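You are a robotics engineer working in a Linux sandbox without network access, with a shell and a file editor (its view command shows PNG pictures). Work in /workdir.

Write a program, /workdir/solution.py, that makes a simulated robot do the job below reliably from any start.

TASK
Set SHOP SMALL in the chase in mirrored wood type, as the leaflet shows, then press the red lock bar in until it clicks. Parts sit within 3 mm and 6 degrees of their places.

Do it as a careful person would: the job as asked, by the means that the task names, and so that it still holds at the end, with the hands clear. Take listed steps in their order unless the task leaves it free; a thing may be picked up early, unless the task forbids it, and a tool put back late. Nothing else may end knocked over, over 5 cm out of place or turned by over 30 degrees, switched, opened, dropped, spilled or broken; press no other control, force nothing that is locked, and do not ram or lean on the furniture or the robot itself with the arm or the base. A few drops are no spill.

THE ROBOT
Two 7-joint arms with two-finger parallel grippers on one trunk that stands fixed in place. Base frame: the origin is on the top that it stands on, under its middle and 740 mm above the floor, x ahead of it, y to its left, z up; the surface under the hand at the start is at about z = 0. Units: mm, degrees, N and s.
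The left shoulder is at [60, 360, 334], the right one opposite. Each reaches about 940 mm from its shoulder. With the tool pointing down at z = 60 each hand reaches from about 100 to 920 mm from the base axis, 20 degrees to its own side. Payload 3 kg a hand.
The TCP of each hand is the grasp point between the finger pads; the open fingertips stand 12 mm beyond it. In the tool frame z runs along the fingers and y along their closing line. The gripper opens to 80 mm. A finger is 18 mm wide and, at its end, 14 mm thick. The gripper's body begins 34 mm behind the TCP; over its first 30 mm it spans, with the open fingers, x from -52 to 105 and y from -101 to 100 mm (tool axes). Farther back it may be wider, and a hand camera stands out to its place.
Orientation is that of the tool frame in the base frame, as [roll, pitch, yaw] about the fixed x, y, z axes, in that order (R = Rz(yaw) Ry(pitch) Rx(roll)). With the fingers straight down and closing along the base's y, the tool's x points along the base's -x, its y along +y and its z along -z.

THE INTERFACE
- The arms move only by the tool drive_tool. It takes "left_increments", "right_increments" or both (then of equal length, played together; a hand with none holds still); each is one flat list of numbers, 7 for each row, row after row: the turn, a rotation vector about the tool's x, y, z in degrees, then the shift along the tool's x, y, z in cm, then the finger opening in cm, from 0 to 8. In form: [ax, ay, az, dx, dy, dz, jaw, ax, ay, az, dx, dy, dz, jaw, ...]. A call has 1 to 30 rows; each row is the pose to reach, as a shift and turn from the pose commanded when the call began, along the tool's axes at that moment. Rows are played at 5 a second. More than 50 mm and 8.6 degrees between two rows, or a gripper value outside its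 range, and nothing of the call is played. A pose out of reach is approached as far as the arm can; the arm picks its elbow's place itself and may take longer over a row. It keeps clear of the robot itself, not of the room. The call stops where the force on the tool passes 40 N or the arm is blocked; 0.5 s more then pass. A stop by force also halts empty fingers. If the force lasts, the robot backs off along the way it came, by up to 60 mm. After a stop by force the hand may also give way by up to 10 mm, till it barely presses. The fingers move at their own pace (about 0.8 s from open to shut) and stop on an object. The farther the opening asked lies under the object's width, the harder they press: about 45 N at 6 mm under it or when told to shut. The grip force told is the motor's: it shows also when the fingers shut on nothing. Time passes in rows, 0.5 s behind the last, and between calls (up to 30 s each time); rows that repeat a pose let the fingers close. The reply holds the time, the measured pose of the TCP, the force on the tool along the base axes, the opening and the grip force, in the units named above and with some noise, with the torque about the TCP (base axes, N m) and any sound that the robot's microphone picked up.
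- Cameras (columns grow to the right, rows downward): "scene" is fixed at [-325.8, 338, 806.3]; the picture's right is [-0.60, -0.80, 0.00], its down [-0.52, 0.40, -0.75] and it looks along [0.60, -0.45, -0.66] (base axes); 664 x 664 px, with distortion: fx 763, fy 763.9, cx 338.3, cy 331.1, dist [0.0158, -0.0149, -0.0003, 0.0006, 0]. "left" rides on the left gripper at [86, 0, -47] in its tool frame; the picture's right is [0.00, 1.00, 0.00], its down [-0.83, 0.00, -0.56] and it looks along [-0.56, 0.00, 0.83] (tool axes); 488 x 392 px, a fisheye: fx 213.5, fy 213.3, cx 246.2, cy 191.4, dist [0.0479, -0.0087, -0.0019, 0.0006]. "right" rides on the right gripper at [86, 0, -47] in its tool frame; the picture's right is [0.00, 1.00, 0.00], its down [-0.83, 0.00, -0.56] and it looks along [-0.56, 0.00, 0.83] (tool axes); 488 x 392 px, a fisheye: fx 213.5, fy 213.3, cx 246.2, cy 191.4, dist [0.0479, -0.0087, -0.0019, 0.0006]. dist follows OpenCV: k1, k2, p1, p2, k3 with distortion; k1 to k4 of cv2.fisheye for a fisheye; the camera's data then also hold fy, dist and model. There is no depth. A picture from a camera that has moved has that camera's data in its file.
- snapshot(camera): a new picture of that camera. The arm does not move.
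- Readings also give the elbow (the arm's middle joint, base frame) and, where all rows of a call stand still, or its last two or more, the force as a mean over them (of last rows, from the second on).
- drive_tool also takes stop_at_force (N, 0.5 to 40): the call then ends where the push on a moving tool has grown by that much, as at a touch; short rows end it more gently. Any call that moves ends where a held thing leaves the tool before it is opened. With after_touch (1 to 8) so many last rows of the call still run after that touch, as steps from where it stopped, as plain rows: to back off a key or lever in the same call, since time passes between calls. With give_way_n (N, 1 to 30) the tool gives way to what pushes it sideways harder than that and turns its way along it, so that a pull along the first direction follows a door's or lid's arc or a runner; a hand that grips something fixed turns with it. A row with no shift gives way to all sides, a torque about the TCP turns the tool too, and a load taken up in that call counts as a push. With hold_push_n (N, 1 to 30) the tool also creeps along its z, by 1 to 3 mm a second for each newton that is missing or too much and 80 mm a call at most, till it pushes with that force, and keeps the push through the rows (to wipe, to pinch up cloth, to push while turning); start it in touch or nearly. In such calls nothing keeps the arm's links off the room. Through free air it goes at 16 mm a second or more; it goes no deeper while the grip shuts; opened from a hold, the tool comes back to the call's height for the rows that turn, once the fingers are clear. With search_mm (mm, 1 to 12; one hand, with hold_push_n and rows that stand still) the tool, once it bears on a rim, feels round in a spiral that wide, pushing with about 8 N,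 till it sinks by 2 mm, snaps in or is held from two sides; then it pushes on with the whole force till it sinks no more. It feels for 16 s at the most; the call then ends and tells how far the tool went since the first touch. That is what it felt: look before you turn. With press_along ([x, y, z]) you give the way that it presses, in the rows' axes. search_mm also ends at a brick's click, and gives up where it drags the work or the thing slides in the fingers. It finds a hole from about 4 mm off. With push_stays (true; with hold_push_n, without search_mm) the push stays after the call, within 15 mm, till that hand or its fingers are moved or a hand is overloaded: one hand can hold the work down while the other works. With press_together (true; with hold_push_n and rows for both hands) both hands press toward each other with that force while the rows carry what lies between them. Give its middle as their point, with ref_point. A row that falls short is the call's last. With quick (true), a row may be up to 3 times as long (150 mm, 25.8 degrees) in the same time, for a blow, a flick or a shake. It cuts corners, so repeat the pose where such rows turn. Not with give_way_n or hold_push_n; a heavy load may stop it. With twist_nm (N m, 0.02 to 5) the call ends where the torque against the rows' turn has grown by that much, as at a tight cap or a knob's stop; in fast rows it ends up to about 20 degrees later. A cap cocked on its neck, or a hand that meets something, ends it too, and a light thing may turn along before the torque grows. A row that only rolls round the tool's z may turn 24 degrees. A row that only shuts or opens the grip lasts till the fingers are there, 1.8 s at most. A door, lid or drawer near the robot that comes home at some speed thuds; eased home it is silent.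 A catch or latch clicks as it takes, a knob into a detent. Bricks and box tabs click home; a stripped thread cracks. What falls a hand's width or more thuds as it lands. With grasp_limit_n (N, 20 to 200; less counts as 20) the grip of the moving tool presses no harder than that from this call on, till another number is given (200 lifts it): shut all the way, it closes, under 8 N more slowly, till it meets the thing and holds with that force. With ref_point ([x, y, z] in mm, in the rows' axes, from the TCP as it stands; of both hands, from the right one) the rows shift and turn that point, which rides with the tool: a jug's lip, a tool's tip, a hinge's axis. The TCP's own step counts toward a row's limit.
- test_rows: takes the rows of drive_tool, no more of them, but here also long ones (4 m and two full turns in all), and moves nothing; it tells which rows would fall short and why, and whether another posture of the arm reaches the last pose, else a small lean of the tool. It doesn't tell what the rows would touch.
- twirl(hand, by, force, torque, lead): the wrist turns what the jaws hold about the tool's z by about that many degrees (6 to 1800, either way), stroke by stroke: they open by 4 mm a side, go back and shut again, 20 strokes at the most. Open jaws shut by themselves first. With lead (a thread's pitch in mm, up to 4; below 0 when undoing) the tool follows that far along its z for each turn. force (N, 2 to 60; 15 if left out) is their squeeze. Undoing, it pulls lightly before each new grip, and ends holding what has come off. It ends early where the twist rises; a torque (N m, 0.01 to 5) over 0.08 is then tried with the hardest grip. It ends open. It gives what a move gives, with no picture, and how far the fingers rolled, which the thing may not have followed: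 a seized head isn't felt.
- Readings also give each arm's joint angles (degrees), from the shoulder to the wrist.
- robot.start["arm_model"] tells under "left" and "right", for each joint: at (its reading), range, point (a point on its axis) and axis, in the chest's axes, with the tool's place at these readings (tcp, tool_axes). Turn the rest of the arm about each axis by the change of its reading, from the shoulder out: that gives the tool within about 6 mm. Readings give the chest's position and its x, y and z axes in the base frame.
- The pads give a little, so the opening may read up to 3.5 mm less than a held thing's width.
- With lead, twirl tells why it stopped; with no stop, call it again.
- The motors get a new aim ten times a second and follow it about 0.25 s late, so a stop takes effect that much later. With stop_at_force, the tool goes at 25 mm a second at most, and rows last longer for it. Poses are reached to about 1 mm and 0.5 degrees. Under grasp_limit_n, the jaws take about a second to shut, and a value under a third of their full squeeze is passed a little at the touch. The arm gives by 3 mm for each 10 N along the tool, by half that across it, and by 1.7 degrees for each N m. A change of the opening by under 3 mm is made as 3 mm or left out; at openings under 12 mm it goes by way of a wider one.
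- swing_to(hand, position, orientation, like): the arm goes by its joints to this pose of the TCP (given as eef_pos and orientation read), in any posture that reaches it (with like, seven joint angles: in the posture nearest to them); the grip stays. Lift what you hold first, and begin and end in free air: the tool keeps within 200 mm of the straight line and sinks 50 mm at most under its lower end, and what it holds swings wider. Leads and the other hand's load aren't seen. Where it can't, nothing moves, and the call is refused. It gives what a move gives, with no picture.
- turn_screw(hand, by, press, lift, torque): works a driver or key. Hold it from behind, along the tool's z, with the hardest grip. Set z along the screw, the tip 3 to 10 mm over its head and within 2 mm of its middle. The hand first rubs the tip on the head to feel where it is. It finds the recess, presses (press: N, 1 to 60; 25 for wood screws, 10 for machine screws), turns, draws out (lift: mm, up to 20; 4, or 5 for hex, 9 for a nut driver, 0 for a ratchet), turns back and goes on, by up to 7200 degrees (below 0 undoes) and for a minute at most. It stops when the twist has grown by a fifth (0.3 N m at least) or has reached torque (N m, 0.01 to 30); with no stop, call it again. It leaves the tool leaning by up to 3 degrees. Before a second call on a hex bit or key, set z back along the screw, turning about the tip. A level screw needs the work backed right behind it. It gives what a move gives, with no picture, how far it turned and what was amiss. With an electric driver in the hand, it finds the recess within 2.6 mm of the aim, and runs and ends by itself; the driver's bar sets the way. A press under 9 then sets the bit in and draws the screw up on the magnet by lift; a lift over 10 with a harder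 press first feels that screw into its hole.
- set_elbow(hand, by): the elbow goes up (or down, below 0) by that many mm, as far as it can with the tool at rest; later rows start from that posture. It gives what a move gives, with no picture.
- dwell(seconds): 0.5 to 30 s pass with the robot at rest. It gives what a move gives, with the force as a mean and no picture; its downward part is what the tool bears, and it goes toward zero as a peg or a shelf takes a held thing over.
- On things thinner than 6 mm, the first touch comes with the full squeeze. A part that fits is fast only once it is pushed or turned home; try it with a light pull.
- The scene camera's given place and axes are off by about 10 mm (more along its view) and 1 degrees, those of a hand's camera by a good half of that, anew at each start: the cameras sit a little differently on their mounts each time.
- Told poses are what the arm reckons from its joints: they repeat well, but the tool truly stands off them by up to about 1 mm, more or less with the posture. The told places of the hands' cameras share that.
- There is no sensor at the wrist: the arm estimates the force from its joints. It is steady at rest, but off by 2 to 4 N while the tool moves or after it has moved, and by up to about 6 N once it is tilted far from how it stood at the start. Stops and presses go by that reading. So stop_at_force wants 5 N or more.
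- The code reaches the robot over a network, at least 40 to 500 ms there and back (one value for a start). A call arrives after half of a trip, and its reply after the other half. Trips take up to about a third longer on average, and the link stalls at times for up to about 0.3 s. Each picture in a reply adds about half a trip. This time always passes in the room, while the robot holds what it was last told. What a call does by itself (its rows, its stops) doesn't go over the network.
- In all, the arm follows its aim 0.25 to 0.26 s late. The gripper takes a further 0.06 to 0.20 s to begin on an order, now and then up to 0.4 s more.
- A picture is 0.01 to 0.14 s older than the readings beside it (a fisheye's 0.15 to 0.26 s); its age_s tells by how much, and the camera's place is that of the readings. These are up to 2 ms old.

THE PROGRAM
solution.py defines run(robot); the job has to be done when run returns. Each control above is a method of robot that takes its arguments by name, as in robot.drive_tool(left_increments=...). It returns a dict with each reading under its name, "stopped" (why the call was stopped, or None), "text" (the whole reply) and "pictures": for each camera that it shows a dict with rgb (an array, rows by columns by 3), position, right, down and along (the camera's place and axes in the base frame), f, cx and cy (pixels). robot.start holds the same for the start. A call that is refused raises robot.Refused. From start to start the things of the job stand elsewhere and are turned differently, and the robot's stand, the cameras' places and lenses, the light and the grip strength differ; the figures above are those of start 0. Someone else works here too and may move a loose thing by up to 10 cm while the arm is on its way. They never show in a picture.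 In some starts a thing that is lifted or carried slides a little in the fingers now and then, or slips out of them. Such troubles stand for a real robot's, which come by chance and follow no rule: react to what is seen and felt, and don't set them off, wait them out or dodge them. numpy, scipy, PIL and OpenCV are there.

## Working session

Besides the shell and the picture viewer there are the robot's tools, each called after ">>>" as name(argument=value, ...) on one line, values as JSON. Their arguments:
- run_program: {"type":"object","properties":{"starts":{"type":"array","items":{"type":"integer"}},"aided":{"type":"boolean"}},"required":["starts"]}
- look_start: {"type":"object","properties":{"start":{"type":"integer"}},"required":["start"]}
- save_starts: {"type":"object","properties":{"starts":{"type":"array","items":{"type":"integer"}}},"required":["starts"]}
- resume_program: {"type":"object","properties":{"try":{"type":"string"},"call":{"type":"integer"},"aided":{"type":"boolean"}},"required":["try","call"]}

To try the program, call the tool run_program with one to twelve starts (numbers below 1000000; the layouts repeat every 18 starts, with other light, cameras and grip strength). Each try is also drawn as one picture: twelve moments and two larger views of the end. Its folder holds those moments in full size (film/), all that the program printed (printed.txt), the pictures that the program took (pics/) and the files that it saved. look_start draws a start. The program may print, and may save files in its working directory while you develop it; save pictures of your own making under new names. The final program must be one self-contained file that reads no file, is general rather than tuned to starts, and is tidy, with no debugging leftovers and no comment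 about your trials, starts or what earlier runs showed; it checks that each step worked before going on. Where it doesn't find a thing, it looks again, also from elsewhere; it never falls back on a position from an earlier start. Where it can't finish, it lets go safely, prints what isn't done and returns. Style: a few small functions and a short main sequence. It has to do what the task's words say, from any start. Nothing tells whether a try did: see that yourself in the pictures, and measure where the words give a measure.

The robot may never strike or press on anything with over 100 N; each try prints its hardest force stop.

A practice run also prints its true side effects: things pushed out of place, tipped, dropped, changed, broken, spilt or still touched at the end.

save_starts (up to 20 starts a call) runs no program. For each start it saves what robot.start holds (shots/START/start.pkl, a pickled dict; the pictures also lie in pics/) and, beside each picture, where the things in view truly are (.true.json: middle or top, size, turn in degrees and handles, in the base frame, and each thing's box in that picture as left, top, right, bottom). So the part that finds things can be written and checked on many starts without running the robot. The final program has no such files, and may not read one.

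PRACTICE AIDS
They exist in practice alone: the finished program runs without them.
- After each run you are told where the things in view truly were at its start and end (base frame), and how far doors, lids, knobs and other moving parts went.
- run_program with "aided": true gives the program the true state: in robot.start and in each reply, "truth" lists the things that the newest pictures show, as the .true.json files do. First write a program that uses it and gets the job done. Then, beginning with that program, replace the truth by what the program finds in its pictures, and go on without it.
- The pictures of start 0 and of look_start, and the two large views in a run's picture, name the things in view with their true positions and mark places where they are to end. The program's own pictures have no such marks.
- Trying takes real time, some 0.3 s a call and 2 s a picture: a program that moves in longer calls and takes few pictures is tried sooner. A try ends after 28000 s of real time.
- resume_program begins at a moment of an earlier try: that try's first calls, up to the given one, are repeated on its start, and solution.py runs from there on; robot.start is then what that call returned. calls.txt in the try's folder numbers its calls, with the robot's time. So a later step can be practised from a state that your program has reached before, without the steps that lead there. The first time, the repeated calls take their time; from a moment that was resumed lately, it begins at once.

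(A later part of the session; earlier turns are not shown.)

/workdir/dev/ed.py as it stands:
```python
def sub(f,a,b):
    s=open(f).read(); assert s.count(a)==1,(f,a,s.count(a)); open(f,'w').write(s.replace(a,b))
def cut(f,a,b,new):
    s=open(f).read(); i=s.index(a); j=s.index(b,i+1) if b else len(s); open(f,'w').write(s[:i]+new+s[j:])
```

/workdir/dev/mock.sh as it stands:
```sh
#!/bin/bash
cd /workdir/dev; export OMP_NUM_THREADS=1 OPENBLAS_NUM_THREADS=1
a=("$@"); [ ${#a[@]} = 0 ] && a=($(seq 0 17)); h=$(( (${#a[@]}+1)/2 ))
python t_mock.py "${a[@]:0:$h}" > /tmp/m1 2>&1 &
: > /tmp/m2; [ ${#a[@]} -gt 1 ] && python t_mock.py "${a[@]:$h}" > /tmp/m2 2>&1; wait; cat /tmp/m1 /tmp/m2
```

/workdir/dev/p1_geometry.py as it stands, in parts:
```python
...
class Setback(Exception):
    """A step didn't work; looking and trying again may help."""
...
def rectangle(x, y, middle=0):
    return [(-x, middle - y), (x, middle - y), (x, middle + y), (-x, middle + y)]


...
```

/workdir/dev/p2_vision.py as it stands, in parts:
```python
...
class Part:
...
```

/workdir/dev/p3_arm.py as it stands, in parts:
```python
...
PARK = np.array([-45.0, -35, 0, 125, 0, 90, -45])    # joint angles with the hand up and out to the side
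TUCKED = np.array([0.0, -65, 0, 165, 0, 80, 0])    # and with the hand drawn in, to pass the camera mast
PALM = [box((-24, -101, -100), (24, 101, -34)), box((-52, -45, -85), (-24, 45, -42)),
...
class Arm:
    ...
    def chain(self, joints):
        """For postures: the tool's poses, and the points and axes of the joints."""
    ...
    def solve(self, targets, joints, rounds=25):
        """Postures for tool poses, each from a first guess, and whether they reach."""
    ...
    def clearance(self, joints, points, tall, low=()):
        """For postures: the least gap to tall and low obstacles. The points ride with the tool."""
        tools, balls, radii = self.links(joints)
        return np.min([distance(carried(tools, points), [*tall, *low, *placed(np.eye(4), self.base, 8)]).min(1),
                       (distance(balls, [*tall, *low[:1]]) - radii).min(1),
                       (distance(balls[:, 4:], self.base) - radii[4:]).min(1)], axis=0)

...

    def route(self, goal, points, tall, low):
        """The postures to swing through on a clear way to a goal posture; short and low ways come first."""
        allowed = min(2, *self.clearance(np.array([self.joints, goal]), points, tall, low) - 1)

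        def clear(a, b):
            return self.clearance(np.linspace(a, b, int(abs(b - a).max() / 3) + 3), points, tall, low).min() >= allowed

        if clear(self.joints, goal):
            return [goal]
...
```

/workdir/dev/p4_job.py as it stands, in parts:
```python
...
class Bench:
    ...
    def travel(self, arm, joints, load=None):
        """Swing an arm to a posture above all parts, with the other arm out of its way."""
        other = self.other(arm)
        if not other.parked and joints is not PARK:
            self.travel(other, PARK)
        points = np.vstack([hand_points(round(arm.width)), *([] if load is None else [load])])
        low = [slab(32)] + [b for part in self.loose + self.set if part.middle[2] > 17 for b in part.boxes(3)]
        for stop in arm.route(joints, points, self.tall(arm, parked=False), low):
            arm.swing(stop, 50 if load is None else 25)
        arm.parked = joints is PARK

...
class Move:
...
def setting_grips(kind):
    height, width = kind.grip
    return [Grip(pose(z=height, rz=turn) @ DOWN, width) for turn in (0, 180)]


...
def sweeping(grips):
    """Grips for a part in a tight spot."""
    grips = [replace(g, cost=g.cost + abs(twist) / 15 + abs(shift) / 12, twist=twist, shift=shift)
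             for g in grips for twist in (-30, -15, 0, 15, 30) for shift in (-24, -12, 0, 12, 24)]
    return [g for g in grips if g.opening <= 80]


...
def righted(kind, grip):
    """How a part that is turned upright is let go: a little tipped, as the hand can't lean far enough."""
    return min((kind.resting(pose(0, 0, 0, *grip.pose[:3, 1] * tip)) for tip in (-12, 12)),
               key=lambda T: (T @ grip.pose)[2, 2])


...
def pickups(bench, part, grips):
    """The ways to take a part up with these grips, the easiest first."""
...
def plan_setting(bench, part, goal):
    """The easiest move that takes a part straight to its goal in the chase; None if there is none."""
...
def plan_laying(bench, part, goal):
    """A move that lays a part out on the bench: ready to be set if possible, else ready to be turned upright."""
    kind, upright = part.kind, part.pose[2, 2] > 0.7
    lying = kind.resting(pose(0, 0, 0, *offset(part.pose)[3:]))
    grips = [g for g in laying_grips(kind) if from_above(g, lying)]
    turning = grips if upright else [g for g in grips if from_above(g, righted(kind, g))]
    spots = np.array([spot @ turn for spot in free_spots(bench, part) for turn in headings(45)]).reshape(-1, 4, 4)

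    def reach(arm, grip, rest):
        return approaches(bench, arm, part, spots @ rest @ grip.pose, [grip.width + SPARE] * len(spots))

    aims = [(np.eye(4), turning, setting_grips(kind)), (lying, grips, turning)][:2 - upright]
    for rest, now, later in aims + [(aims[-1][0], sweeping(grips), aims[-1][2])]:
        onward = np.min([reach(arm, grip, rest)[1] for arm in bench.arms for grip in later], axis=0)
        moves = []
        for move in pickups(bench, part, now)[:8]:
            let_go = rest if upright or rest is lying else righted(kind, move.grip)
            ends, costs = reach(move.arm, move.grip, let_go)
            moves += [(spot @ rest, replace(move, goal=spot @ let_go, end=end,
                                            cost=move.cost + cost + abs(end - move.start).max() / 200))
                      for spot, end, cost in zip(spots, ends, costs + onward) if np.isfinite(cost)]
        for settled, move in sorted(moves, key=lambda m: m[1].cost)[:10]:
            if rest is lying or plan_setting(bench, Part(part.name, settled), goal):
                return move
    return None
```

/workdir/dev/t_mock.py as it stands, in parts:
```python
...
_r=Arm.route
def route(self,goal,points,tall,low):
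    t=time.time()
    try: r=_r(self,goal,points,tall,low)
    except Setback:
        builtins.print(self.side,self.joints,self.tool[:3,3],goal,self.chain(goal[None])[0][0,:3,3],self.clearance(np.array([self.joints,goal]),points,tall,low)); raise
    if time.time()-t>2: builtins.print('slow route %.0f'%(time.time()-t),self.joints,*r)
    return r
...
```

```bash
cd /workdir/dev; python - <<'E'
from ed import *
cut('p3_arm.py','    def route(',None,'''    def detour(self, start, goal, clearance):
        """The postures to swing through on a short and low way to a goal posture; None if none is clear."""
        allowed = min(2, *clearance(np.array([start, goal])) - 1)
        asides = [(0, 0, 25), (0, 0, 60), (0, 0, 140), (0, 0, 280), *[(x, y, 40) for x, y in rectangle(80, 80)], (-170, 0, 60)]
        guesses = np.repeat(np.linspace(start, goal, 5), len(asides), axis=0)
        targets = self.chain(guesses)[0]
        targets[:, :3, 3] += np.tile(asides, (5, 1))
        stops = self.solve(targets, guesses, 15)[0]
        stops = np.vstack([start, goal, stops[clearance(stops) > 2]])
        costs = norm(stops[:, None] - stops, axis=2) + 15 + 0.3 * self.chain(stops)[0][:, 2, 3]
        clear = {}
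        while len(clear) < 400:
            before, path = dijkstra(costs, indices=0, return_predecessors=True)[1], [1]
            if before[1] < 0:
                break
            while path[0]:
                path.insert(0, before[path[0]])
            for a, b in set(zip(path, path[1:])) - set(clear):
                steps = np.linspace(stops[a], stops[b], int(abs(stops[a] - stops[b]).max() / 3) + 3)
                clear[a, b] = clearance(steps).min() >= allowed
                costs[a, b] *= clear[a, b]
            if all(clear[leg] for leg in zip(path, path[1:])):
                return list(stops[path[1:]])
        return None

    def route(self, start, goal, points, tall, low):
        """The postures to swing through on a clear way, if need be with the hand drawn in."""
        for stops in ([start, goal], [start, *[np.r_[end[0], TUCKED, end[6]] for end in (start, goal)], goal]):
            ways = [self.detour(a, b, lambda joints: self.clearance(joints, points, tall, low))
                    for a, b in zip(stops, stops[1:])]
            if None not in ways:
                return sum(ways, [])
        raise Setback(f'the {self.side} arm finds no clear way')


''')
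sub('p3_arm.py',"TUCKED = np.array([0.0, -65, 0, 165, 0, 80, 0])    # and with the hand drawn in, to pass the camera mast","TUCKED = (-65, 0, 165, 0, 80)    # the middle joints' angles with the hand drawn in, to pass the camera mast")
sub('p4_job.py',"arm.route(joints, points,","arm.route(arm.joints, joints, points,")
sub('t_mock.py',"def route(self,goal,","def route(self,start,goal,"); sub('t_mock.py',"_r(self,goal,","_r(self,start,goal,")
cut('p4_job.py',"    aims = [(np.eye(4), turning,",None,'''    aims = [(np.eye(4), turning, setting_grips(kind), 0), (lying, grips, turning, 3)][:2 - upright]
    found = []
    for rest, now, later, extra in aims + [(aims[-1][0], sweeping(grips), *aims[-1][2:])]:
        onward = np.min([reach(arm, grip, rest)[1] for arm in bench.arms for grip in later], axis=0)
        moves = []
        for move in pickups(bench, part, now)[:8]:
            let_go = rest if upright or rest is lying else righted(kind, move.grip)
            ends, costs = reach(move.arm, move.grip, let_go)
            moves += [(spot @ rest, replace(move, goal=spot @ let_go, end=end,
                                            cost=move.cost + cost + extra + abs(end - move.start).max() / 200))
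                      for spot, end, cost in zip(spots, ends, costs + onward) if np.isfinite(cost)]
        good = (move for settled, move in sorted(moves, key=lambda m: m[1].cost)[:10]
                if rest is lying or plan_setting(bench, Part(part.name, settled), goal))
        found += itertools.islice(good, 1)
        if any(move.cost < 5.5 + extra for move in found):
            break
    return min(found, key=lambda move: move.cost, default=None)
''')
E
./mock.sh
```

```text
0 12 Sl-1 Hl-2 Ol-1 Pl-1 blr2 str6 Sr-1 Ml*0 Ml-1 Al-2 Lr-2 Lr-1 bar*3 bar*3 bal-2 | 56 swings 3535 deg 23s
1 12 Sr-2 Hr-2 Or-2 Pr-1 bll*1 bll-2 str3 Sl*2 Sl-1 Ml*-0 Ml-2 Ar-2 Lr-2 Lr-1 bal*3 bar-2 | 48 swings 3560 deg 26s
2 12 Sr-2 Hl4 Or*1 Or-2 Pr-1 blr-2 str6 Sl-2 Ml-1 Ar-1 Lr-2 Lr-2 bal*3 bar*3 bal-2 | 50 swings 3825 deg 21s
3 12 Sl*-0 Sl-2 Hl-1 Or-2 Pl-1 blr-2 stl-2 Sr-1 Mr-2 Al-2 Lr-2 Lr-2 bal*4 bal*3 bar-2 | 56 swings 3724 deg 21s
4 12 Sr*3(-30,0) Sr-2 Hr-2 Or-1 Pr*-0 Pr-2 blr4 stl-1 Sr-1 Mr-2 Al4 Lr-2 Lr-1 bar*3 bar*3 bar-2 | 47 swings 3457 deg 32s
5 12 Sr-1 Hl5 Or-2 Pl-1 bll-1 stl-2 Sl3 Ml-2 Ar-2 Lr-2 Lr-2 bal*3 bar-2 | 42 swings 3446 deg 10s
6 12 Sr-1 Hr-2 Or-2 Pr-1 bll-2 stl-1 Sr*3(0,12) Sr-1 Mr-1 Al*1 Al-2 Lr*5 Lr-2 Ll-0 bal*5 bal*3 bar-2 | 58 swings 4125 deg 42s
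7 12 Sr-2 Hl2 Ol*-1 Ol-2 Pr-0 blr-2 str-2 Sr-1 Ml-1 Al6 Lr-2 Ll-2 bal*3 bal*3 bar-2 | 46 swings 3308 deg 21s
8 12 Sl-2 Hr-2 Or*1 Or-2 Pl*0 Pl-2 bll*-0 bll-2 str*4 str-1 Sl-0 Mr*0 Mr-1 Al*-0 Ar-1 Lr*1(15,0) Lr-2 Lr*-1 Lr-2 bal*3 bal*3 bar-1 | 66 swings 4546 deg 67s
9 12 Sr*-0 Sr-2 Hr-2 Or*2 Or-2 Pr-1 bll-2 stl*2(0,-12) str-2 Sr-0 Ml*1 Ml-2 Al5 Lr-2 Lr-1 bal*4 bar-2 | 54 swings 3748 deg 33s
10 12 Sl-2 Hl-2 Or-1 Pr-1 blr-2 stl-2 Sr-2 Ml-2 Al-2 Lr*2 Lr-2 Ll*9(15,0) Ll-2 bal*4 bal*3 bar-2 | 51 swings 3465 deg 35s
slow route 8 [-45. -35.   0. 125.   0.  90. -45.] [-45. -65.   0. 165.   0.  80. -45.] [131.6 -65.    0.  165.    0.   80.   -6.2] [131.6   2.7   2.9 167.  -18.4  39.7  -6.2]
slow route 6 [131.1   2.7   3.3 167.  -18.4  39.7  -6.2] [131.1 -65.    0.  165.    0.   80.   -6.2] [-10.7 -65.    0.  165.    0.   80.   -3.4] [-10.7  27.3   2.8 123.4  -6.1  59.3  -3.4]
slow route 2 [  89.    24.1    2.7  129.     9.9   48.3 -165.3] [  77.6  -37.4   -1.   153.9    0.9   74.7 -176.5] [  89.   -65.     0.   165.     0.    80.  -165.3] [ 59.1 -65.    0.  165.    0.   80.  -91.8] [ 59.1  64.    0.1  59.8  27.4  53.6 -91.8]
slow route 5 [ 71.5  25.7   1.  128.2  -1.   26.1  28. ] [ 71.5 -65.    0.  165.    0.   80.   28. ] [  78.9  -65.     0.   165.     0.    80.  -182.1] [  34.2  -15.    16.   167.1 -120.1  -13.6 -191.4] [  81.2   16.    -7.1  157.7 -149.3  -29.  -175.9] [  78.9   21.3   -6.3  157.  -145.   -25.3 -182.1]
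slow route 4 [  79.7   21.3   -7.2  157.1 -144.4  -25.5 -182.9] [  81.4   16.    -7.3  157.7 -149.2  -29.  -176. ] [  33.8  -15.    16.7  167.  -120.4  -13.9 -191.2] [  79.7  -65.     0.   165.     0.    80.  -182.9] [  63.9  -65.     0.   165.     0.    80.  -147.2] [  63.9   55.9   -0.6   80.3  -16.6   23.3 -147.2]
11 12 Sl*-0 Sl-2 Hr*4(-15,0) Hr-1 Or*-0 Or-1 Pr*-0 Pr-1 bll-1 stl*4(0,-24) stl-1 Sl*1 Sl-1 Ml*3(-15,0) Ml-1 Al*2 Al-1 Ll*0 Ll-1 Ll*6 Ll-1 bar*5 bar*3 bar*3 bar6 | 88 swings 6382 deg 138s
12 12 Sl-1 Hr-2 Or-2 Pl-1 blr5 str-2 Sr*0 Sr-2 Ml-1 Ar-2 Lr-1 Lr*1 Lr-1 bal*3 bar-2 | 48 swings 3851 deg 22s
13 12 Sl-2 Hr-2 Or*-0 Or-2 Pr-2 bll-2 stl-1 Sl-2 Ml-1 Al*0 Al-2 Lr-1 Ll-1 bal*5 bar*3 bar-1 | 53 swings 3431 deg 27s
14 12 Sr-2 Hr-2 Ol4 Pl-1 bll-1 stl*2(-15,0) str-2 Sr*0 Sr-1 Mr-1 Al-2 Lr*1 Lr-2 Lr-1 bal*4 bar*3 bar-1 | 55 swings 3833 deg 39s
slow route 2 [-68.1   6.9   2.4 166.7  14.5  51.1   2.7] [-34.3  -3.2   3.3 167.2  21.9  55.  -32.6] [  30.7   11.     4.1  138.8   31.5   56.5 -102.4] [  52.8   47.5    2.8   85.2   26.2   69.7 -139.1]
15 12 Sr-0 Hr-1 Or-1 Pl-1 blr3 str1 Sr*4(-30,0) Sl-1 Ml-2 Al*1 Al-1 Ll-1 Ll*0 Ll-1 bar*4 bal-1 | 58 swings 4093 deg 37s
16 12 Sr-2 Hl-1 Ol2 Pl-2 bll-2 stl-2 Sl4 Ml-1 Al-1 Lr-2 Lr*2 Lr-1 bal*3 bal*3 bar-2 | 45 swings 3648 deg 24s
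17 12 Sr-2 Hr*1 Hr-2 Or*3(-30,0) Or-2 Pl-2 bll-1 stl-1 Sl-2 Ml*2 Ml-2 Al-1 Ll-2 Lr-1 bal*4 bar*3 bar-2 | 54 swings 3722 deg 38s
```

```bash
cd /workdir/dev; ls -la; wc -l p*.py; cat mk.sh; cat dbg.py; cat x_job.py
```

```text
total 220
drwxr-xr-x 2 agent agent  4096 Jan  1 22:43 .
drwxr-xr-x 8 agent agent  4096 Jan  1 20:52 ..
-rw-r--r-- 1 agent agent  1596 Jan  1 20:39 base.py
-rw-r--r-- 1 agent agent  1895 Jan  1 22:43 dbg.py
-rw-r--r-- 1 agent agent  1405 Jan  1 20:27 e1.py
-rw-r--r-- 1 agent agent  2307 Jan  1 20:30 e2.py
-rw-r--r-- 1 agent agent  2872 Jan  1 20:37 e3.py
-rw-r--r-- 1 agent agent   237 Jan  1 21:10 ed.py
-rw-r--r-- 1 agent agent  4424 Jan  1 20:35 fitchase.py
-rw-r--r-- 1 agent agent  1339 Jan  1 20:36 glyphs.py
-rw-r--r-- 1 agent agent  1810 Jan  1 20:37 kin0.py
-rw-r--r-- 1 agent agent  2639 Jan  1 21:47 lib.py
-rwxr-xr-x 1 agent agent   106 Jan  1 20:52 mk.sh
-rwxr-xr-x 1 agent agent   304 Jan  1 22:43 mock.sh
-rw-r--r-- 1 agent agent 12155 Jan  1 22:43 old_p4.py
-rw-r--r-- 1 agent agent  8710 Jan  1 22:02 old_p5.py
-rw-r--r-- 1 agent agent  9498 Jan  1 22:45 p1_geometry.py
-rw-r--r-- 1 agent agent 14462 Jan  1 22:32 p2_vision.py
-rw-r--r-- 1 agent agent 11353 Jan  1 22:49 p3_arm.py
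-rw-r--r-- 1 agent agent 13302 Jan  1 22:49 p4_job.py
-rw-r--r-- 1 agent agent  9904 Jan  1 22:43 p5_main.py
-rw-r--r-- 1 agent agent   589 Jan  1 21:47 t_bar.py
-rw-r--r-- 1 agent agent   375 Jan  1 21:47 t_bar2.py
-rw-r--r-- 1 agent agent  1802 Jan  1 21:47 t_bar3.py
-rw-r--r-- 1 agent agent   736 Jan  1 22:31 t_cal.py
-rw-r--r-- 1 agent agent  1146 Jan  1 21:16 t_glyph.py
-rw-r--r-- 1 agent agent  1078 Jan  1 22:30 t_held.py
-rw-r--r-- 1 agent agent  1522 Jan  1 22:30 t_held2.py
-rw-r--r-- 1 agent agent  2639 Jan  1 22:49 t_mock.py
-rw-r--r-- 1 agent agent   971 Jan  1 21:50 t_plan.py
-rw-r--r-- 1 agent agent   612 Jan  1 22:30 t_s2.py
-rw-r--r-- 1 agent agent  1943 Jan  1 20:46 t_vis.py
-rw-r--r-- 1 agent agent   525 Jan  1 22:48 t_why.py
-rw-r--r-- 1 agent agent  1151 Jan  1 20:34 vis0.py
-rw-r--r-- 1 agent agent   344 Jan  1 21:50 x_bar.py
-rw-r--r-- 1 agent agent   503 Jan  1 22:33 x_job.py
-rw-r--r-- 1 agent agent    92 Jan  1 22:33 x_survey.py
-rw-r--r-- 1 agent agent  1158 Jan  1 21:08 x_swing.py
  220 p1_geometry.py
  288 p2_vision.py
  190 p3_arm.py
  274 p4_job.py
  232 p5_main.py
 1204 total
#!/bin/bash
cd /workdir/dev; cat "$@" > ../solution.py; python -m py_compile ../solution.py && echo built
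# ---- debugging wrapper
import pickle, time, traceback, builtins
np.set_printoptions(suppress=True, precision=1, linewidth=170)
LOG, CALLS = [], []
_dbg = open('dbg.txt', 'w')
say = builtins.print
def print(*a):
    say(*a, file=_dbg, flush=True)
class Spy:
    def __init__(self, robot):
        self._r = robot; self.start = robot.start; self.Refused = robot.Refused; self.n = 0; self.last = robot.start
    def __getattr__(self, k):
        f = getattr(self._r, k)
        def g(**kw):
            self.n += 1
            try: r = f(**kw)
            except self.Refused as x:
                self.n -= 1
                print('   #%d REFUSED' % self.n, k, x); raise
            if k == 'snapshot':
                self.truth = r.get('truth'); return r
            self.last = r
            CALLS.append((self.n, k, kw, {a: b for a, b in r.items() if a not in ('text', 'truth', 'pictures')}))
            stopped = r.get('stopped') or ''
            if (stopped and 'as was asked' not in stopped) or r.get('heard'): print('   #%d t=%.0f' % (self.n, r['t']), k, stopped[:90], r.get('heard'))
            return r
        return g
_View = View.__init__
def _vinit(self, picture, arm, blinds):
    _View(self, picture, arm, blinds)
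    LOG.append(dict(picture=picture, side=arm.side, tool=arm.tool, width=arm.width, blinds=blinds, mount=arm.mount, n=arm.robot.n, truth=arm.robot.truth))
    self.index = len(LOG) - 1
View.__init__ = _vinit
def show(p): return '%s(%.1f,%.1f,%.1f y%.1f r%.0f s%.2f)' % (p.name, *p.middle, heading(p.pose), p.doubt, p.support)
_take = take
def take(bench, part, move):
    print('#%d take' % bench.robot.n, show(part), move.arm.side, '%.1f' % move.cost, 'lean %.0f' % np.degrees(np.arccos(-(part.pose @ move.grip.pose)[2, 2].clip(-1, 1))), move.grip.twist, move.grip.shift, 'SET' if move.sets else 'LAY %s' % move.goal[:3, 3])
    return _take(bench, part, move)
def run(robot):
    robot = Spy(robot)
    bench = Bench(robot)
    try:
        job(bench)
    except Exception as e:
        print(traceback.format_exc()); say('FAILED', repr(e))
    say('cpu %.0f' % time.process_time(), 'chase', bench.chase[:3, 3], '%.1f' % heading(bench.chase))
    pickle.dump(dict(log=LOG, calls=CALLS, chase=bench.chase, leaflet=bench.leaflet, mounts={a.side: a.mount for a in bench.arms}, start={k: v for k, v in robot.start.items() if k != 'pictures'}), open('log.pkl', 'wb'))
```

```bash
cd /workdir/dev; cat p1_geometry.py p2_vision.py
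```

```text
"""Set SHOP SMALL in the chase in mirrored wood type and press the lock bar home.

The hand cameras find the chase, the leaflet and the parts by fitting their outlines.
Each part is gripped from above, measured against the chase while it hangs over it, lowered
with room to spare and slid home. A part that can't be gripped that way is first laid out anew.
Units are mm, degrees and N; poses are 4 x 4 matrices in the base frame.
"""
import itertools
from dataclasses import dataclass, replace
from functools import cache

import cv2
import numpy as np
from numpy.linalg import inv, norm
from scipy.optimize import least_squares
from scipy.sparse.csgraph import dijkstra
from scipy.spatial.transform import Rotation


class Setback(Exception):
    """A step didn't work; looking and trying again may help."""


# ------------------------------------------------------------------ geometry

def pose(x=0, y=0, z=0, rx=0, ry=0, rz=0):
    """A shift and a rotation vector as a matrix."""
    return frame((x, y, z), Rotation.from_rotvec([rx, ry, rz], degrees=True))


def frame(place, rotation):
    T = np.eye(4)
    T[:3, :3], T[:3, 3] = rotation.as_matrix(), place
    return T


def offset(T):
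    """The shift and the rotation vector of a pose."""
    return np.r_[T[:3, 3], Rotation.from_matrix(T[:3, :3]).as_rotvec(degrees=True)]


def apart(A, B):
    """Distance and angle between two poses."""
    step = offset(inv(A) @ B)
    return norm(step[:3]), norm(step[3:])


def near(A, B, mm=15, degrees=10):
    shift, turn = apart(A, B)
    return shift < mm and turn < degrees


def heading(T):
    return np.degrees(np.arctan2(T[1, 0], T[0, 0]))


def carried(T, points):
    return points @ np.swapaxes(T[..., :3, :3], -1, -2) + T[..., None, :3, 3]


def unit(v):
    return v / (norm(v, axis=-1, keepdims=True) + 1e-9)


def box(low, high, within=np.eye(4)):
    return within @ pose(*np.add(low, high) / 2), np.subtract(high, low) / 2


def placed(T, boxes, margin=0):
    return [(T @ middle, half + margin) for middle, half in boxes]


def outline(boxes, spacing):
    """Points on the faces of boxes."""
    points = []
    for middle, half in boxes:
        steps = [np.linspace(-1, 1, int(np.ceil(2 * h / spacing)) + 1) for h in half]
        grid = np.array(list(itertools.product(*steps)))
        points.append(carried(middle, grid[abs(grid).max(1) == 1] * half))
    return np.vstack(points)


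def distance(points, boxes):
    """Signed distance from each point to the nearest box."""
    least = np.full(points.shape[:-1], np.inf)
    for middle, half in boxes:
        d = abs((points - middle[:3, 3]) @ middle[:3, :3]) - half
        least = np.minimum(least, norm(np.maximum(d, 0), axis=-1) + np.minimum(d.max(-1), 0))
    return least


def hidden(eye, points, boxes):
    """Whether a box stands between the eye and each point."""
    hit = np.zeros(points.shape[:-1], bool)
    for middle, half in boxes:
        start, ray = (eye - middle[:3, 3]) @ middle[:3, :3], (points - eye) @ middle[:3, :3] + 1e-9
        a, b = (-half - start) / ray, (half - start) / ray
        enter, leave = np.minimum(a, b).max(-1), np.maximum(a, b).min(-1)
        hit |= (enter < leave) & (leave > 0) & (enter < 0.99)
    return hit


# ------------------------------------------------------------------ the things of the job

# Colour weights that are high on a thing and low around it, in a picture where the bench is (1, 1, 1).
DARK, RED, WHITE, WOOD = (-0.5, -0.5, 0), (1, -1, 0), (0, 0, 0.6), (1, 0, -0.6)


def rectangle(x, y, middle=0):
    return [(-x, middle - y), (x, middle - y), (x, middle + y), (-x, middle + y)]


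def edges(colour, layers, spacing=2):
    """Samples along the edges of a solid that is given as (height, polygon) layers.

    A row holds a point, the normals of the two faces that meet there, and the colour weights.
    """
    rings = np.array([[(x, y, z) for x, y in polygon] for z, polygon in layers], float)
    ahead = np.roll(rings, -1, axis=1)
    sides = unit(np.cross((ahead - rings)[:-1], rings[1:] - rings[:-1]))
    cap = np.tile([0, 0, 1.0], (1, rings.shape[1], 1))
    faces = np.concatenate([-cap, sides, cap])
    lines = [(rings, ahead, faces[:-1], faces[1:]), (rings[:-1], rings[1:], np.roll(sides, 1, axis=1), sides)]
    rows = []
    for group in lines:
        for a, b, one, other in zip(*(g.reshape(-1, 3) for g in group)):
            count = int(norm(b - a) / spacing)
            rows += [[*(a + (b - a) * (i + 1) / count), *one, *other, *colour] for i in range(count - 1)]
    return np.array(rows)


def prism(polygon, bottom, top):
    return [(bottom, polygon), (top, polygon)]


def cloud(solids, spacing):
    """Points that fill solids; a polygon that lies inside another is a hole."""
    points = []
    for z in np.arange(0.5, max(s[-1][0] for s in solids), max(spacing, 1.5)):
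        sheet = np.zeros((401, 401), np.uint8)
        polygons = [np.int32(np.array(s[-1][1]) / spacing * 16 + 3200) for s in solids if s[0][0] <= z <= s[-1][0]]
        cv2.fillPoly(sheet, polygons, 1, shift=4)
        y, x = np.nonzero(sheet)
        points.append(np.column_stack([(x - 200) * spacing, (y - 200) * spacing, np.full(len(x), z)]))
    return np.vstack(points)


class Kind:
    """What a part looks like and how it is held. Its frame is at the middle of its foot, z up."""

    def __init__(self, colour, solids, boxes, either_way, grip, holds):
        self.colour, self.boxes, self.either_way = colour, boxes, either_way
        self.edges = np.vstack([edges(DARK if colour == 'black' else RED, s) for s in solids])
        self.cloud = cloud(solids, 1.0 if colour == 'black' else 1.5)
        self.skin = outline(boxes, 22)
        self.size = np.ptp(self.skin, axis=0)
        self.grip = grip      # TCP height and width, for setting it in the chase
        self.holds = holds    # point, closing axis and width, for laying it out anew

    def resting(self, turn):
        """Its pose on the bench at the origin, turned in this way."""
        skin = carried(turn, self.skin)
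        return pose(*-(skin.min(0) + skin.max(0))[:2] / 2, -skin[:, 2].min()) @ turn


def letter(width, either_way, *strokes):
    return Kind('black', [prism(s, 19.7, 23) for s in strokes], [box((-width / 2, -21, 0), (width / 2, 21, 23))],
                either_way, (23.5, 42), [((0, 0, 11), 1, 42), ((0, 0, 11), 0, width)])


def spacer(x, y, grip, holds):
    return Kind('brown', [prism(rectangle(x, y), 0, 18)], [box((-x, -y, 0), (x, y, 18))], True, grip, holds)


def twice(half):
    """A polygon from its half, by a half turn."""
    return half + [(-x, -y) for x, y in half]


def mirrored(half):
    """A polygon from its right half."""
    return half + [(-x, y) for x, y in reversed(half) if x]


KINDS = {
    'S': letter(24, True, twice([(-5, -19), (5, -19), (10.5, -13.5), (10.5, -7.5), (4.5, -7.5), (4.5, -13),
                                 (-4.5, -13), (-4.5, -3), (5, -3), (10.5, 2.5), (10.5, 13.5)])),
    'H': letter(28, True, twice([(-12.5, -19), (-6.5, -19), (-6.5, -3), (6.5, -3), (6.5, -19), (12.5, -19)])),
    'O': letter(26, True, twice([(-6, -19), (6, -19), (11.5, -13.5), (11.5, 13.5)]), rectangle(5.5, 13)[::-1]),
    'P': letter(22, False, [(3.5, -19), (9.5, -19), (9.5, 19), (-4, 19), (-9.5, 13.5), (-9.5, 1), (-4, -4.5),
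                            (3.5, -4.5)], rectangle(3.5, 5.75, 7.25)[::-1]),
    'M': letter(35, False, mirrored([(0, -9.5), (10, 7), (10, -19), (16, -19), (16, 19), (9.5, 19), (0, 3)])),
    'A': letter(31, False, mirrored([(5, -9), (7.8, -19), (14, -19), (4.8, 19)]), [(-3, -3), (0, 9), (3, -3)]),
    'L': letter(20, False, [(-8.5, -19), (8.5, -19), (8.5, 19), (2.5, 19), (2.5, -13), (-8.5, -13)]),
    'block': spacer(15, 21, (23.5, 42), [((0, 0, 9), 1, 42), ((0, 0, 9), 0, 30)]),
    'strip': spacer(65, 5, (19, 10), [((x, 0, 9), 1, 10) for x in (0, -45, 45)]),
    'bar': Kind('red', [[(0.2, rectangle(63, 6.7)), (6, rectangle(65.2, 9.7)), (14.7, rectangle(65.2, 9.7))],
                        prism(rectangle(24.5, 5.4), 14.7, 35.7)],
                [box((-63, -8, 0), (63, 8, 7)), box((-65, -10, 7), (65, 10, 15)), box((-25, -6, 15), (25, 6, 36))],
                True, (37.5, 12), [((0, 0, 28), 0, 50), ((-48, 0, 7.5), 2, 15), ((48, 0, 7.5), 2, 15)]),
}

# The chase's frame is on the bench under the middle of its opening, y away from the lock bar.
BED, RIM, HALF_WIDTH, HALF_DEPTH = 6.0, 16.0, 65.6, 57.6
OUTSIDE, OPENING, LABEL = rectangle(83.6, 75.6), rectangle(HALF_WIDTH, HALF_DEPTH), rectangle(45.1, 6.7, -66.5)
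CHASE_EDGES = np.vstack([edges(DARK, prism(OUTSIDE, BED, RIM), 6), edges(DARK, prism(OPENING[::-1], BED, RIM), 6),
                         edges(RED, prism(LABEL, RIM, RIM + 0.1), 4),
                         edges(RED, prism(rectangle(59.9, 3.7, -47.2), BED, BED + 0.1), 4)])
CHASE_CLOUD = cloud([prism(p, RIM - 4, RIM) for p in (OUTSIDE, OPENING, LABEL)], 3.0)
CHASE_WALLS = [box((-84, y, 0), (84, y + 18.4, RIM)) for y in (-76, HALF_DEPTH)] + \
              [box((x, -76, 0), (x + 18.4, 76, RIM)) for x in (-84, HALF_WIDTH)]
CHASE_PLATE = [box((-100, -93, 0), (100, 93, BED)), box((-120, -12, 0), (120, 12, BED))]

# The leaflet's frame is under the middle of its lower edge, y away from the reader.
SHEET = pose(rx=63)
LEAFLET_EDGES = edges(WHITE, prism(rectangle(210, 148.5, 148.5), -0.1, 0), 12)
LEAFLET_BOXES = [box((-210, 0, -6), (210, 297, 0), SHEET), box((-210, 0, 0), (210, 193, 4)),
                 box((-160, 100, 0), (160, 193, 200))]


# ------------------------------------------------------------------ seeing

class View:
    """A hand camera's picture, scaled so that the bench's colour is (1, 1, 1)."""

    def __init__(self, picture, arm, blinds):
        rgb = picture['rgb'].astype(np.float32)
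        pixels = rgb[:int(0.7 * len(rgb))].reshape(-1, 3)
        red, green, blue = pixels.T
        wood = (red > 50) & (blue < 0.72 * red) & (green > 0.62 * red) & (green < 0.95 * red)
        self.image = rgb / np.median(pixels[wood] if wood.any() else pixels + 1, axis=0)
        axes = np.column_stack([picture['right'], picture['down'], picture['along']])
        self.told = frame(picture['position'], Rotation.from_matrix(axes))
        self.lens, self.arm, self.tool = picture, arm, arm.tool
        self.blinds = placed(arm.tool, fingers(arm.width) + PALM[:1], 1.5) + blinds

    @property
    def camera(self):
        return self.told @ self.arm.mount

    def project(self, points, nudge=np.eye(4)):
        camera, lens = self.camera @ nudge, self.lens
        p = (points - camera[:3, 3]) @ camera[:3, :3]
        radius = norm(p[..., :2], axis=-1, keepdims=True) + 1e-9
        angle = np.arctan2(radius, p[..., 2:])
        bent = angle * np.polyval([*lens['dist'][3::-1], 1], np.minimum(angle, 1.3) ** 2)
        return p[..., :2] / radius * bent * (lens['f'], lens['fy']) + (lens['cx'], lens['cy'])

    def shows(self, points, blinds=()):
        size = np.array(self.image.shape[1::-1])
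        off_centre = self.project(points) - size / 2
        inside = (abs(off_centre) < size / 2 - 4).all(-1) & (norm(off_centre, axis=-1) < size[0] / 2 - 10)
        inside[inside] = ~hidden(self.camera[:3, 3], points[inside], [*self.blinds, *blinds])
        return inside

    def colours(self, pixels):
        return cv2.remap(self.image, pixels.astype(np.float32), None, cv2.INTER_CUBIC)


def find_edges(view, model, T, span, blinds):
    """Match the model's silhouette with the picture, searching span pixels to each side.

    Returns the model points in view, the pixels found (NaN where none) and the outward directions.
    """
    points = carried(T, model[:, :3])
    one, other = model[:, 3:6] @ T[:3, :3].T, model[:, 6:9] @ T[:3, :3].T
    to_eye = unit(view.camera[:3, 3] - points)
    facing = np.array([(one * to_eye).sum(1), (other * to_eye).sum(1)])
    use = (facing.max(0) > 0.02) & (facing.min(0) < 0) & view.shows(points, blinds)
    if not use.any():
        return np.zeros((0, 3)), np.zeros((0, 2)), np.zeros((0, 2))
    points, one, other, model = points[use], one[use], other[use], model[use]
    pixels = view.project(points)
    out = unit(view.project(points + np.cross(one, other)) - pixels)[:, ::-1] * (1, -1)
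    out *= np.sign(((view.project(points + one + other) - pixels) * out).sum(1))[:, None]
    steps = np.arange(-span - 1, span + 1.1, 0.5)
    profile = (view.colours(pixels[:, None] + out[:, None] * steps[:, None]) * model[:, None, 9:]).sum(2)
    fall, steps = profile[:, :-4] - profile[:, 4:], steps[2:-2]
    best = (fall * (1 - 0.4 * (steps / span) ** 2)).argmax(1).clip(1, len(steps) - 2)
    before, peak, after = (fall[np.arange(len(fall)), best + i] for i in (-1, 0, 1))
    shift = steps[best] + 0.25 * (before - after) / np.minimum(before - 2 * peak + after, -1e-6)
    shift[(peak < 0.04) | (abs(shift - steps[best]) > 0.75)] = np.nan
    return model[:, :3], pixels + out * shift[:, None], out


def fit(model, views, T, leeway, spans=(5, 3, 2, 2), blinds=(), pivot=None):
    """Refine a pose by its outline; return it and the share of the outline that the pictures bear out.

    leeway tells how far it may plausibly be off along and about the axes of pivot (its own if none).
    """
    pivot = T if pivot is None else pivot
    prior, change = np.diag(1 / np.square(leeway)), np.zeros(6)

    def posed(x):
        return pivot @ pose(*x) @ inv(pivot) @ T

    def misfit(x):
        return np.concatenate([((view.project(carried(posed(x), points)) - pixels) * out).sum(1)
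                               for view, (points, pixels, out) in zip(views, matches)])

    for span in spans:
        matches = [find_edges(view, model, posed(change), span, blinds) for view in views]
        error = misfit(change)
        found = np.isfinite(error)
        if found.sum() < 10:
            return T, 0.0
        slope = np.column_stack([(misfit(change + 0.01 * e) - error)[found] / 0.01 for e in np.eye(6)])
        step = np.zeros(6)
        for _ in range(6):
            weighted = slope.T / (1 + ((error[found] + slope @ step) / (0.2 * span)) ** 2) / (0.4 * span) ** 2
            step = -np.linalg.solve(weighted @ slope + prior, weighted @ error[found] + prior @ change)
        change += step
    return posed(change), np.mean(abs(np.nan_to_num(misfit(change), nan=99)) < 0.4 * spans[-1])


def best_fit(fits):
    return max(fits, key=lambda f: f[1], default=(None, 0))


def ramp(value, low, high):
    return np.clip((value - low) / (high - low), 0, 1)


def shades(view, points):
    """How much a grid of points looks like each of the things, from 0 to 1."""
    red, green, blue = np.moveaxis(view.colours(view.project(points)), -1, 0)
    redness = (red - green) / (abs(red + green) + 0.1)
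    reddish = ramp(redness, 0.05, 0.15)
    neutral = ramp(blue - 0.85 * red + norm(points - view.camera[:3, 3], axis=-1) / 1500, 0.1, 0.18)  # hue blurs with range
    return {'black': ramp(red, 0.65, 0.25) * neutral * (1 - reddish),
            'brown': reddish, 'red': reddish, 'bright red': ramp(redness, 0.3, 0.38),
            'white': ramp(np.minimum(blue, 2.5 * red), 1.1, 1.4),
            'bench': (abs(redness) < 0.07) & (abs(blue - green) < 0.25 * green) & (green > 0.4)}


class Plan:
    """A view as it lies on a level plane, seen from above."""

    def __init__(self, view, height, scale, reach, blinds=()):
        self.eye, self.scale = view.camera[:3, 3], scale
        steps = np.arange(-reach, reach, scale)
        x, y = np.meshgrid(self.eye[0] + steps, self.eye[1] + steps)
        self.points = np.dstack([x, y, np.full(x.shape, height)])
        coarse = view.shows(self.eye + (self.points[::3, ::3] - self.eye) / (1 - height / self.eye[2]), blinds)
        self.seen = np.kron(coarse, np.ones((3, 3), bool))[:len(x), :len(x)]
        self.shades = {name: shade * self.seen for name, shade in shades(view, self.points).items()}

    def blobs(self, colour, least, most, on_bench=0.0):
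        """The patches of a colour whose area is in a range and that are wholly in view, as masks."""
        count, labels, stats, _ = cv2.connectedComponentsWithStats(np.uint8(self.shades[colour] > 0.5))
        for i in range(1, count):
            if least < stats[i, cv2.CC_STAT_AREA] * self.scale ** 2 < most:
                mask = cv2.dilate(np.uint8(labels == i), np.ones((5, 5))) > 0
                around = cv2.dilate(np.uint8(mask), np.ones((13, 13))) > mask
                if self.seen[mask].mean() > 0.97 and self.shades['bench'][around].mean() >= on_bench:
                    yield mask

    def match(self, colour, mask, points, turns):
        """Of several poses of a cloud, the one that looks most like a blob: the likeness and its pose there."""
        spots, weights = self.points[mask], self.shades[colour][mask]
        middle = weights @ spots / weights.sum()
        slant = (self.eye - middle)[:2] / (self.eye - middle)[2]
        turned = carried(turns, points)
        flat = turned[..., :2] - (turned[..., 2:] - middle[2]) * slant
        centres = flat.mean(1)
        cells = np.rint((flat - centres[:, None] + (middle - spots[0])[:2]) / self.scale).astype(int)
        own = np.rint((spots - spots[0])[:, :2] / self.scale).astype(int)
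        low = min(cells.min(), own.min())
        sheets = np.zeros((len(turns), *[max(cells.max(), own.max()) - low + 1] * 2), bool)
        sheets[np.arange(len(turns))[:, None], cells[..., 0] - low, cells[..., 1] - low] = True
        likeness = sheets[:, own[:, 0] - low, own[:, 1] - low] @ weights / np.sqrt(sheets.sum((1, 2))) / norm(weights)
        best = likeness.argmax()
        return likeness[best], pose(*(middle[:2] - centres[best])) @ turns[best]


def headings(step, whole=360):
    return np.array([pose(rz=a) for a in np.arange(0, whole, step)])


def fit_chase(view, T):
    """The chase's pose as a view shows it, from a rough guess, and its support."""
    return best_fit(fit(CHASE_EDGES, [view], T @ pose(x, y), (10, 10, 15, 1, 1, 4), (9, 7, 5, 3, 2, 2))
                    for x in (-13, 0, 13) for y in (-13, 0, 13))


def find_chase(views):
    """The chase's rough pose, from the view that shows it best; None if none does."""
    matches = []
    for view in views:
        plan = Plan(view, RIM, 4.0, 520)
        matches += [(*plan.match('black', mask, CHASE_CLOUD, headings(4, 180)), view)
                    for mask in plan.blobs('black', 5000, 16000)]
    likeness, T, view = max(matches, key=lambda m: m[0], default=(0, None, None))
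    T, support = best_fit(fit_chase(view, T @ pose(rz=turn)) for turn in (0, 180) if likeness > 0.6)
    return pose(*T[:2, 3], rz=heading(T)) if support > 0.6 else None


def calibrate(arm, views, chase):
    """Work out how an arm's camera sits from how its views show the chase; return the chase's pose."""
    points = CHASE_EDGES[::15, :3]
    fits = [(view, *fit_chase(view, chase)) for view in views if view.shows(carried(chase, points)).mean() > 0.7]
    seen = [(view, view.project(carried(T, points))) for view, T, support in fits if support > 0.6]
    if len(seen) < 3:
        raise Setback(f"the {arm.side} camera can't be checked against the chase")

    def misfit(x):
        moved = carried(chase @ pose(x[0], x[1], rz=x[2]), points)
        return np.concatenate([x[3:] / (6, 6, 12, 0.7, 0.7, 0.7),
                               *[(view.project(moved, pose(*x[3:])) - pixels).ravel() for view, pixels in seen]])

    x = least_squares(misfit, np.zeros(9), loss='soft_l1').x
    arm.mount = arm.mount @ pose(*x[3:])
    return chase @ pose(x[0], x[1], rz=x[2])


def lower_edge(view):
    """Where in a view there is most likely a straight edge as long as the leaflet's, white behind it."""
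    plan = Plan(view, 0, 5.0, 700)
    shade = np.float32(2 * plan.shades['white'] - plan.seen)
    x, y = np.meshgrid(*[np.arange(-250, 251, 5.0)] * 2)
    matches = []
    for turn in headings(3):
        along, back = x * turn[0, 0] + y * turn[1, 0], x * turn[0, 1] + y * turn[1, 1]
        sheet = (abs(along) < 210) & (back > 0) & (back < 15)
        around = (abs(along) < 245) & (back > -20) & (back < 15) & ~sheet
        score = cv2.filter2D(shade, -1, sheet / sheet.sum() - around / around.sum())
        score[(plan.points - plan.eye) @ turn[:3, 1] < 0] = 0
        matches.append((score.max(), pose(*plan.points.reshape(-1, 3)[score.argmax()]) @ turn))
    return max(matches, key=lambda m: m[0])[1]


def fit_leaflet(views, T):
    """The leaflet's pose, from a guess, and by how many points the views bear it out."""
    sheet, support = fit(LEAFLET_EDGES, views, T @ SHEET, (10, 10, 0.1, 0.1, 0.1, 3), (12, 8, 6, 5), pivot=T)
    return sheet @ inv(SHEET), (support - 0.35) * sum(v.shows(carried(sheet, LEAFLET_EDGES[:, :3])).sum() for v in views)


def find_leaflet(views):
    """The leaflet's pose; None if the views don't agree on one."""
    T, points = best_fit(fit_leaflet(views, lower_edge(view)) for view in views)
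    return T if points > 15 else None


@dataclass(eq=False)
class Part:
    name: str
    pose: np.ndarray
    doubt: float = 0      # about from how far it was seen; more if seen aslant or in part
    support: float = 1    # how much of its outline was seen

    @property
    def kind(self):
        return KINDS[self.name]

    @property
    def middle(self):
        return (self.pose @ (0, 0, self.kind.size[2] / 2, 1))[:3]

    def boxes(self, margin=0):
        return placed(self.pose, self.kind.boxes, margin)

    def edges(self, view):
        """Its edges, but for those of the bar that a view shows against the bar itself."""
        edges, eye = self.kind.edges, view.camera[:3, 3]
        beside = carried(self.pose, edges[:, :3] + 1.5 * (edges[:, 3:6] + edges[:, 6:9]))
        return edges[~hidden(eye, 2 * beside - eye, self.boxes() if self.name == 'bar' else [])]


def rests(kind):
    """The ways in which a part may lie on the bench, each at all headings."""
    upright = headings(7.5, 180 if kind.either_way else 360)
    return [upright] if kind.colour == 'black' else [upright, headings(7.5) @ kind.resting(pose(rx=90))]


def refit(part, view, blinds, leeway=(5, 5, 0.1, 0.3, 0.3, 8)):
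    """A part as a view shows it, starting from where it is thought to be."""
    pivot = pose(*part.middle, rz=heading(part.pose))
    if part.name == 'bar':
        leeway = np.maximum(leeway, (0, 0, 0, 4, 0, 0))    # it rocks on its side
    T, support = fit(part.edges(view), [view], part.pose, leeway, blinds=blinds, pivot=pivot)
    T = pose(z=carried(part.pose, part.kind.skin)[:, 2].min() - carried(T, part.kind.skin)[:, 2].min()) @ T
    points = carried(T, part.kind.cloud[::7])
    shown = view.shows(points, blinds)
    filled = shades(view, points[None])[part.kind.colour][0] @ shown / max(1, shown.sum())
    support, sight = support * ramp(filled, 0.2, 0.45), view.camera[:3, 3] - part.middle
    return Part(part.name, T, sight @ sight / sight[2] + 400 * (1 - support) + 1000 * (1 - shown.mean()), support)


def find_parts(view, blinds):
    """The loose parts in a view."""
    plan = Plan(view, 20, 1.5, min(520, 1.7 * view.camera[2, 3]), blinds)
    blobs = [('black', mask) for mask in plan.blobs('black', 120, 1300, 0.2)]
    blobs += [('red' if plan.shades['bright red'][mask].mean() > 0.15 else 'brown', mask)
              for mask in plan.blobs('brown', 600, 7000, 0.2)]
    parts = []
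    for colour, mask in blobs:
        guesses = [(*plan.match(colour, mask, kind.cloud, turns), name)
                   for name, kind in KINDS.items() if kind.colour == colour for turns in rests(kind)]
        best = max(likeness for likeness, _, _ in guesses)
        fits = [(likeness, refit(Part(name, T), view, blinds)) for likeness, T, name in guesses
                if likeness > max(0.72, best - 0.07)]
        if fits:
            part = max(fits, key=lambda f: f[0] + 0.3 * f[1].support)[1]
            if part.support > 0.45:
                parts.append(part)
    return parts
```

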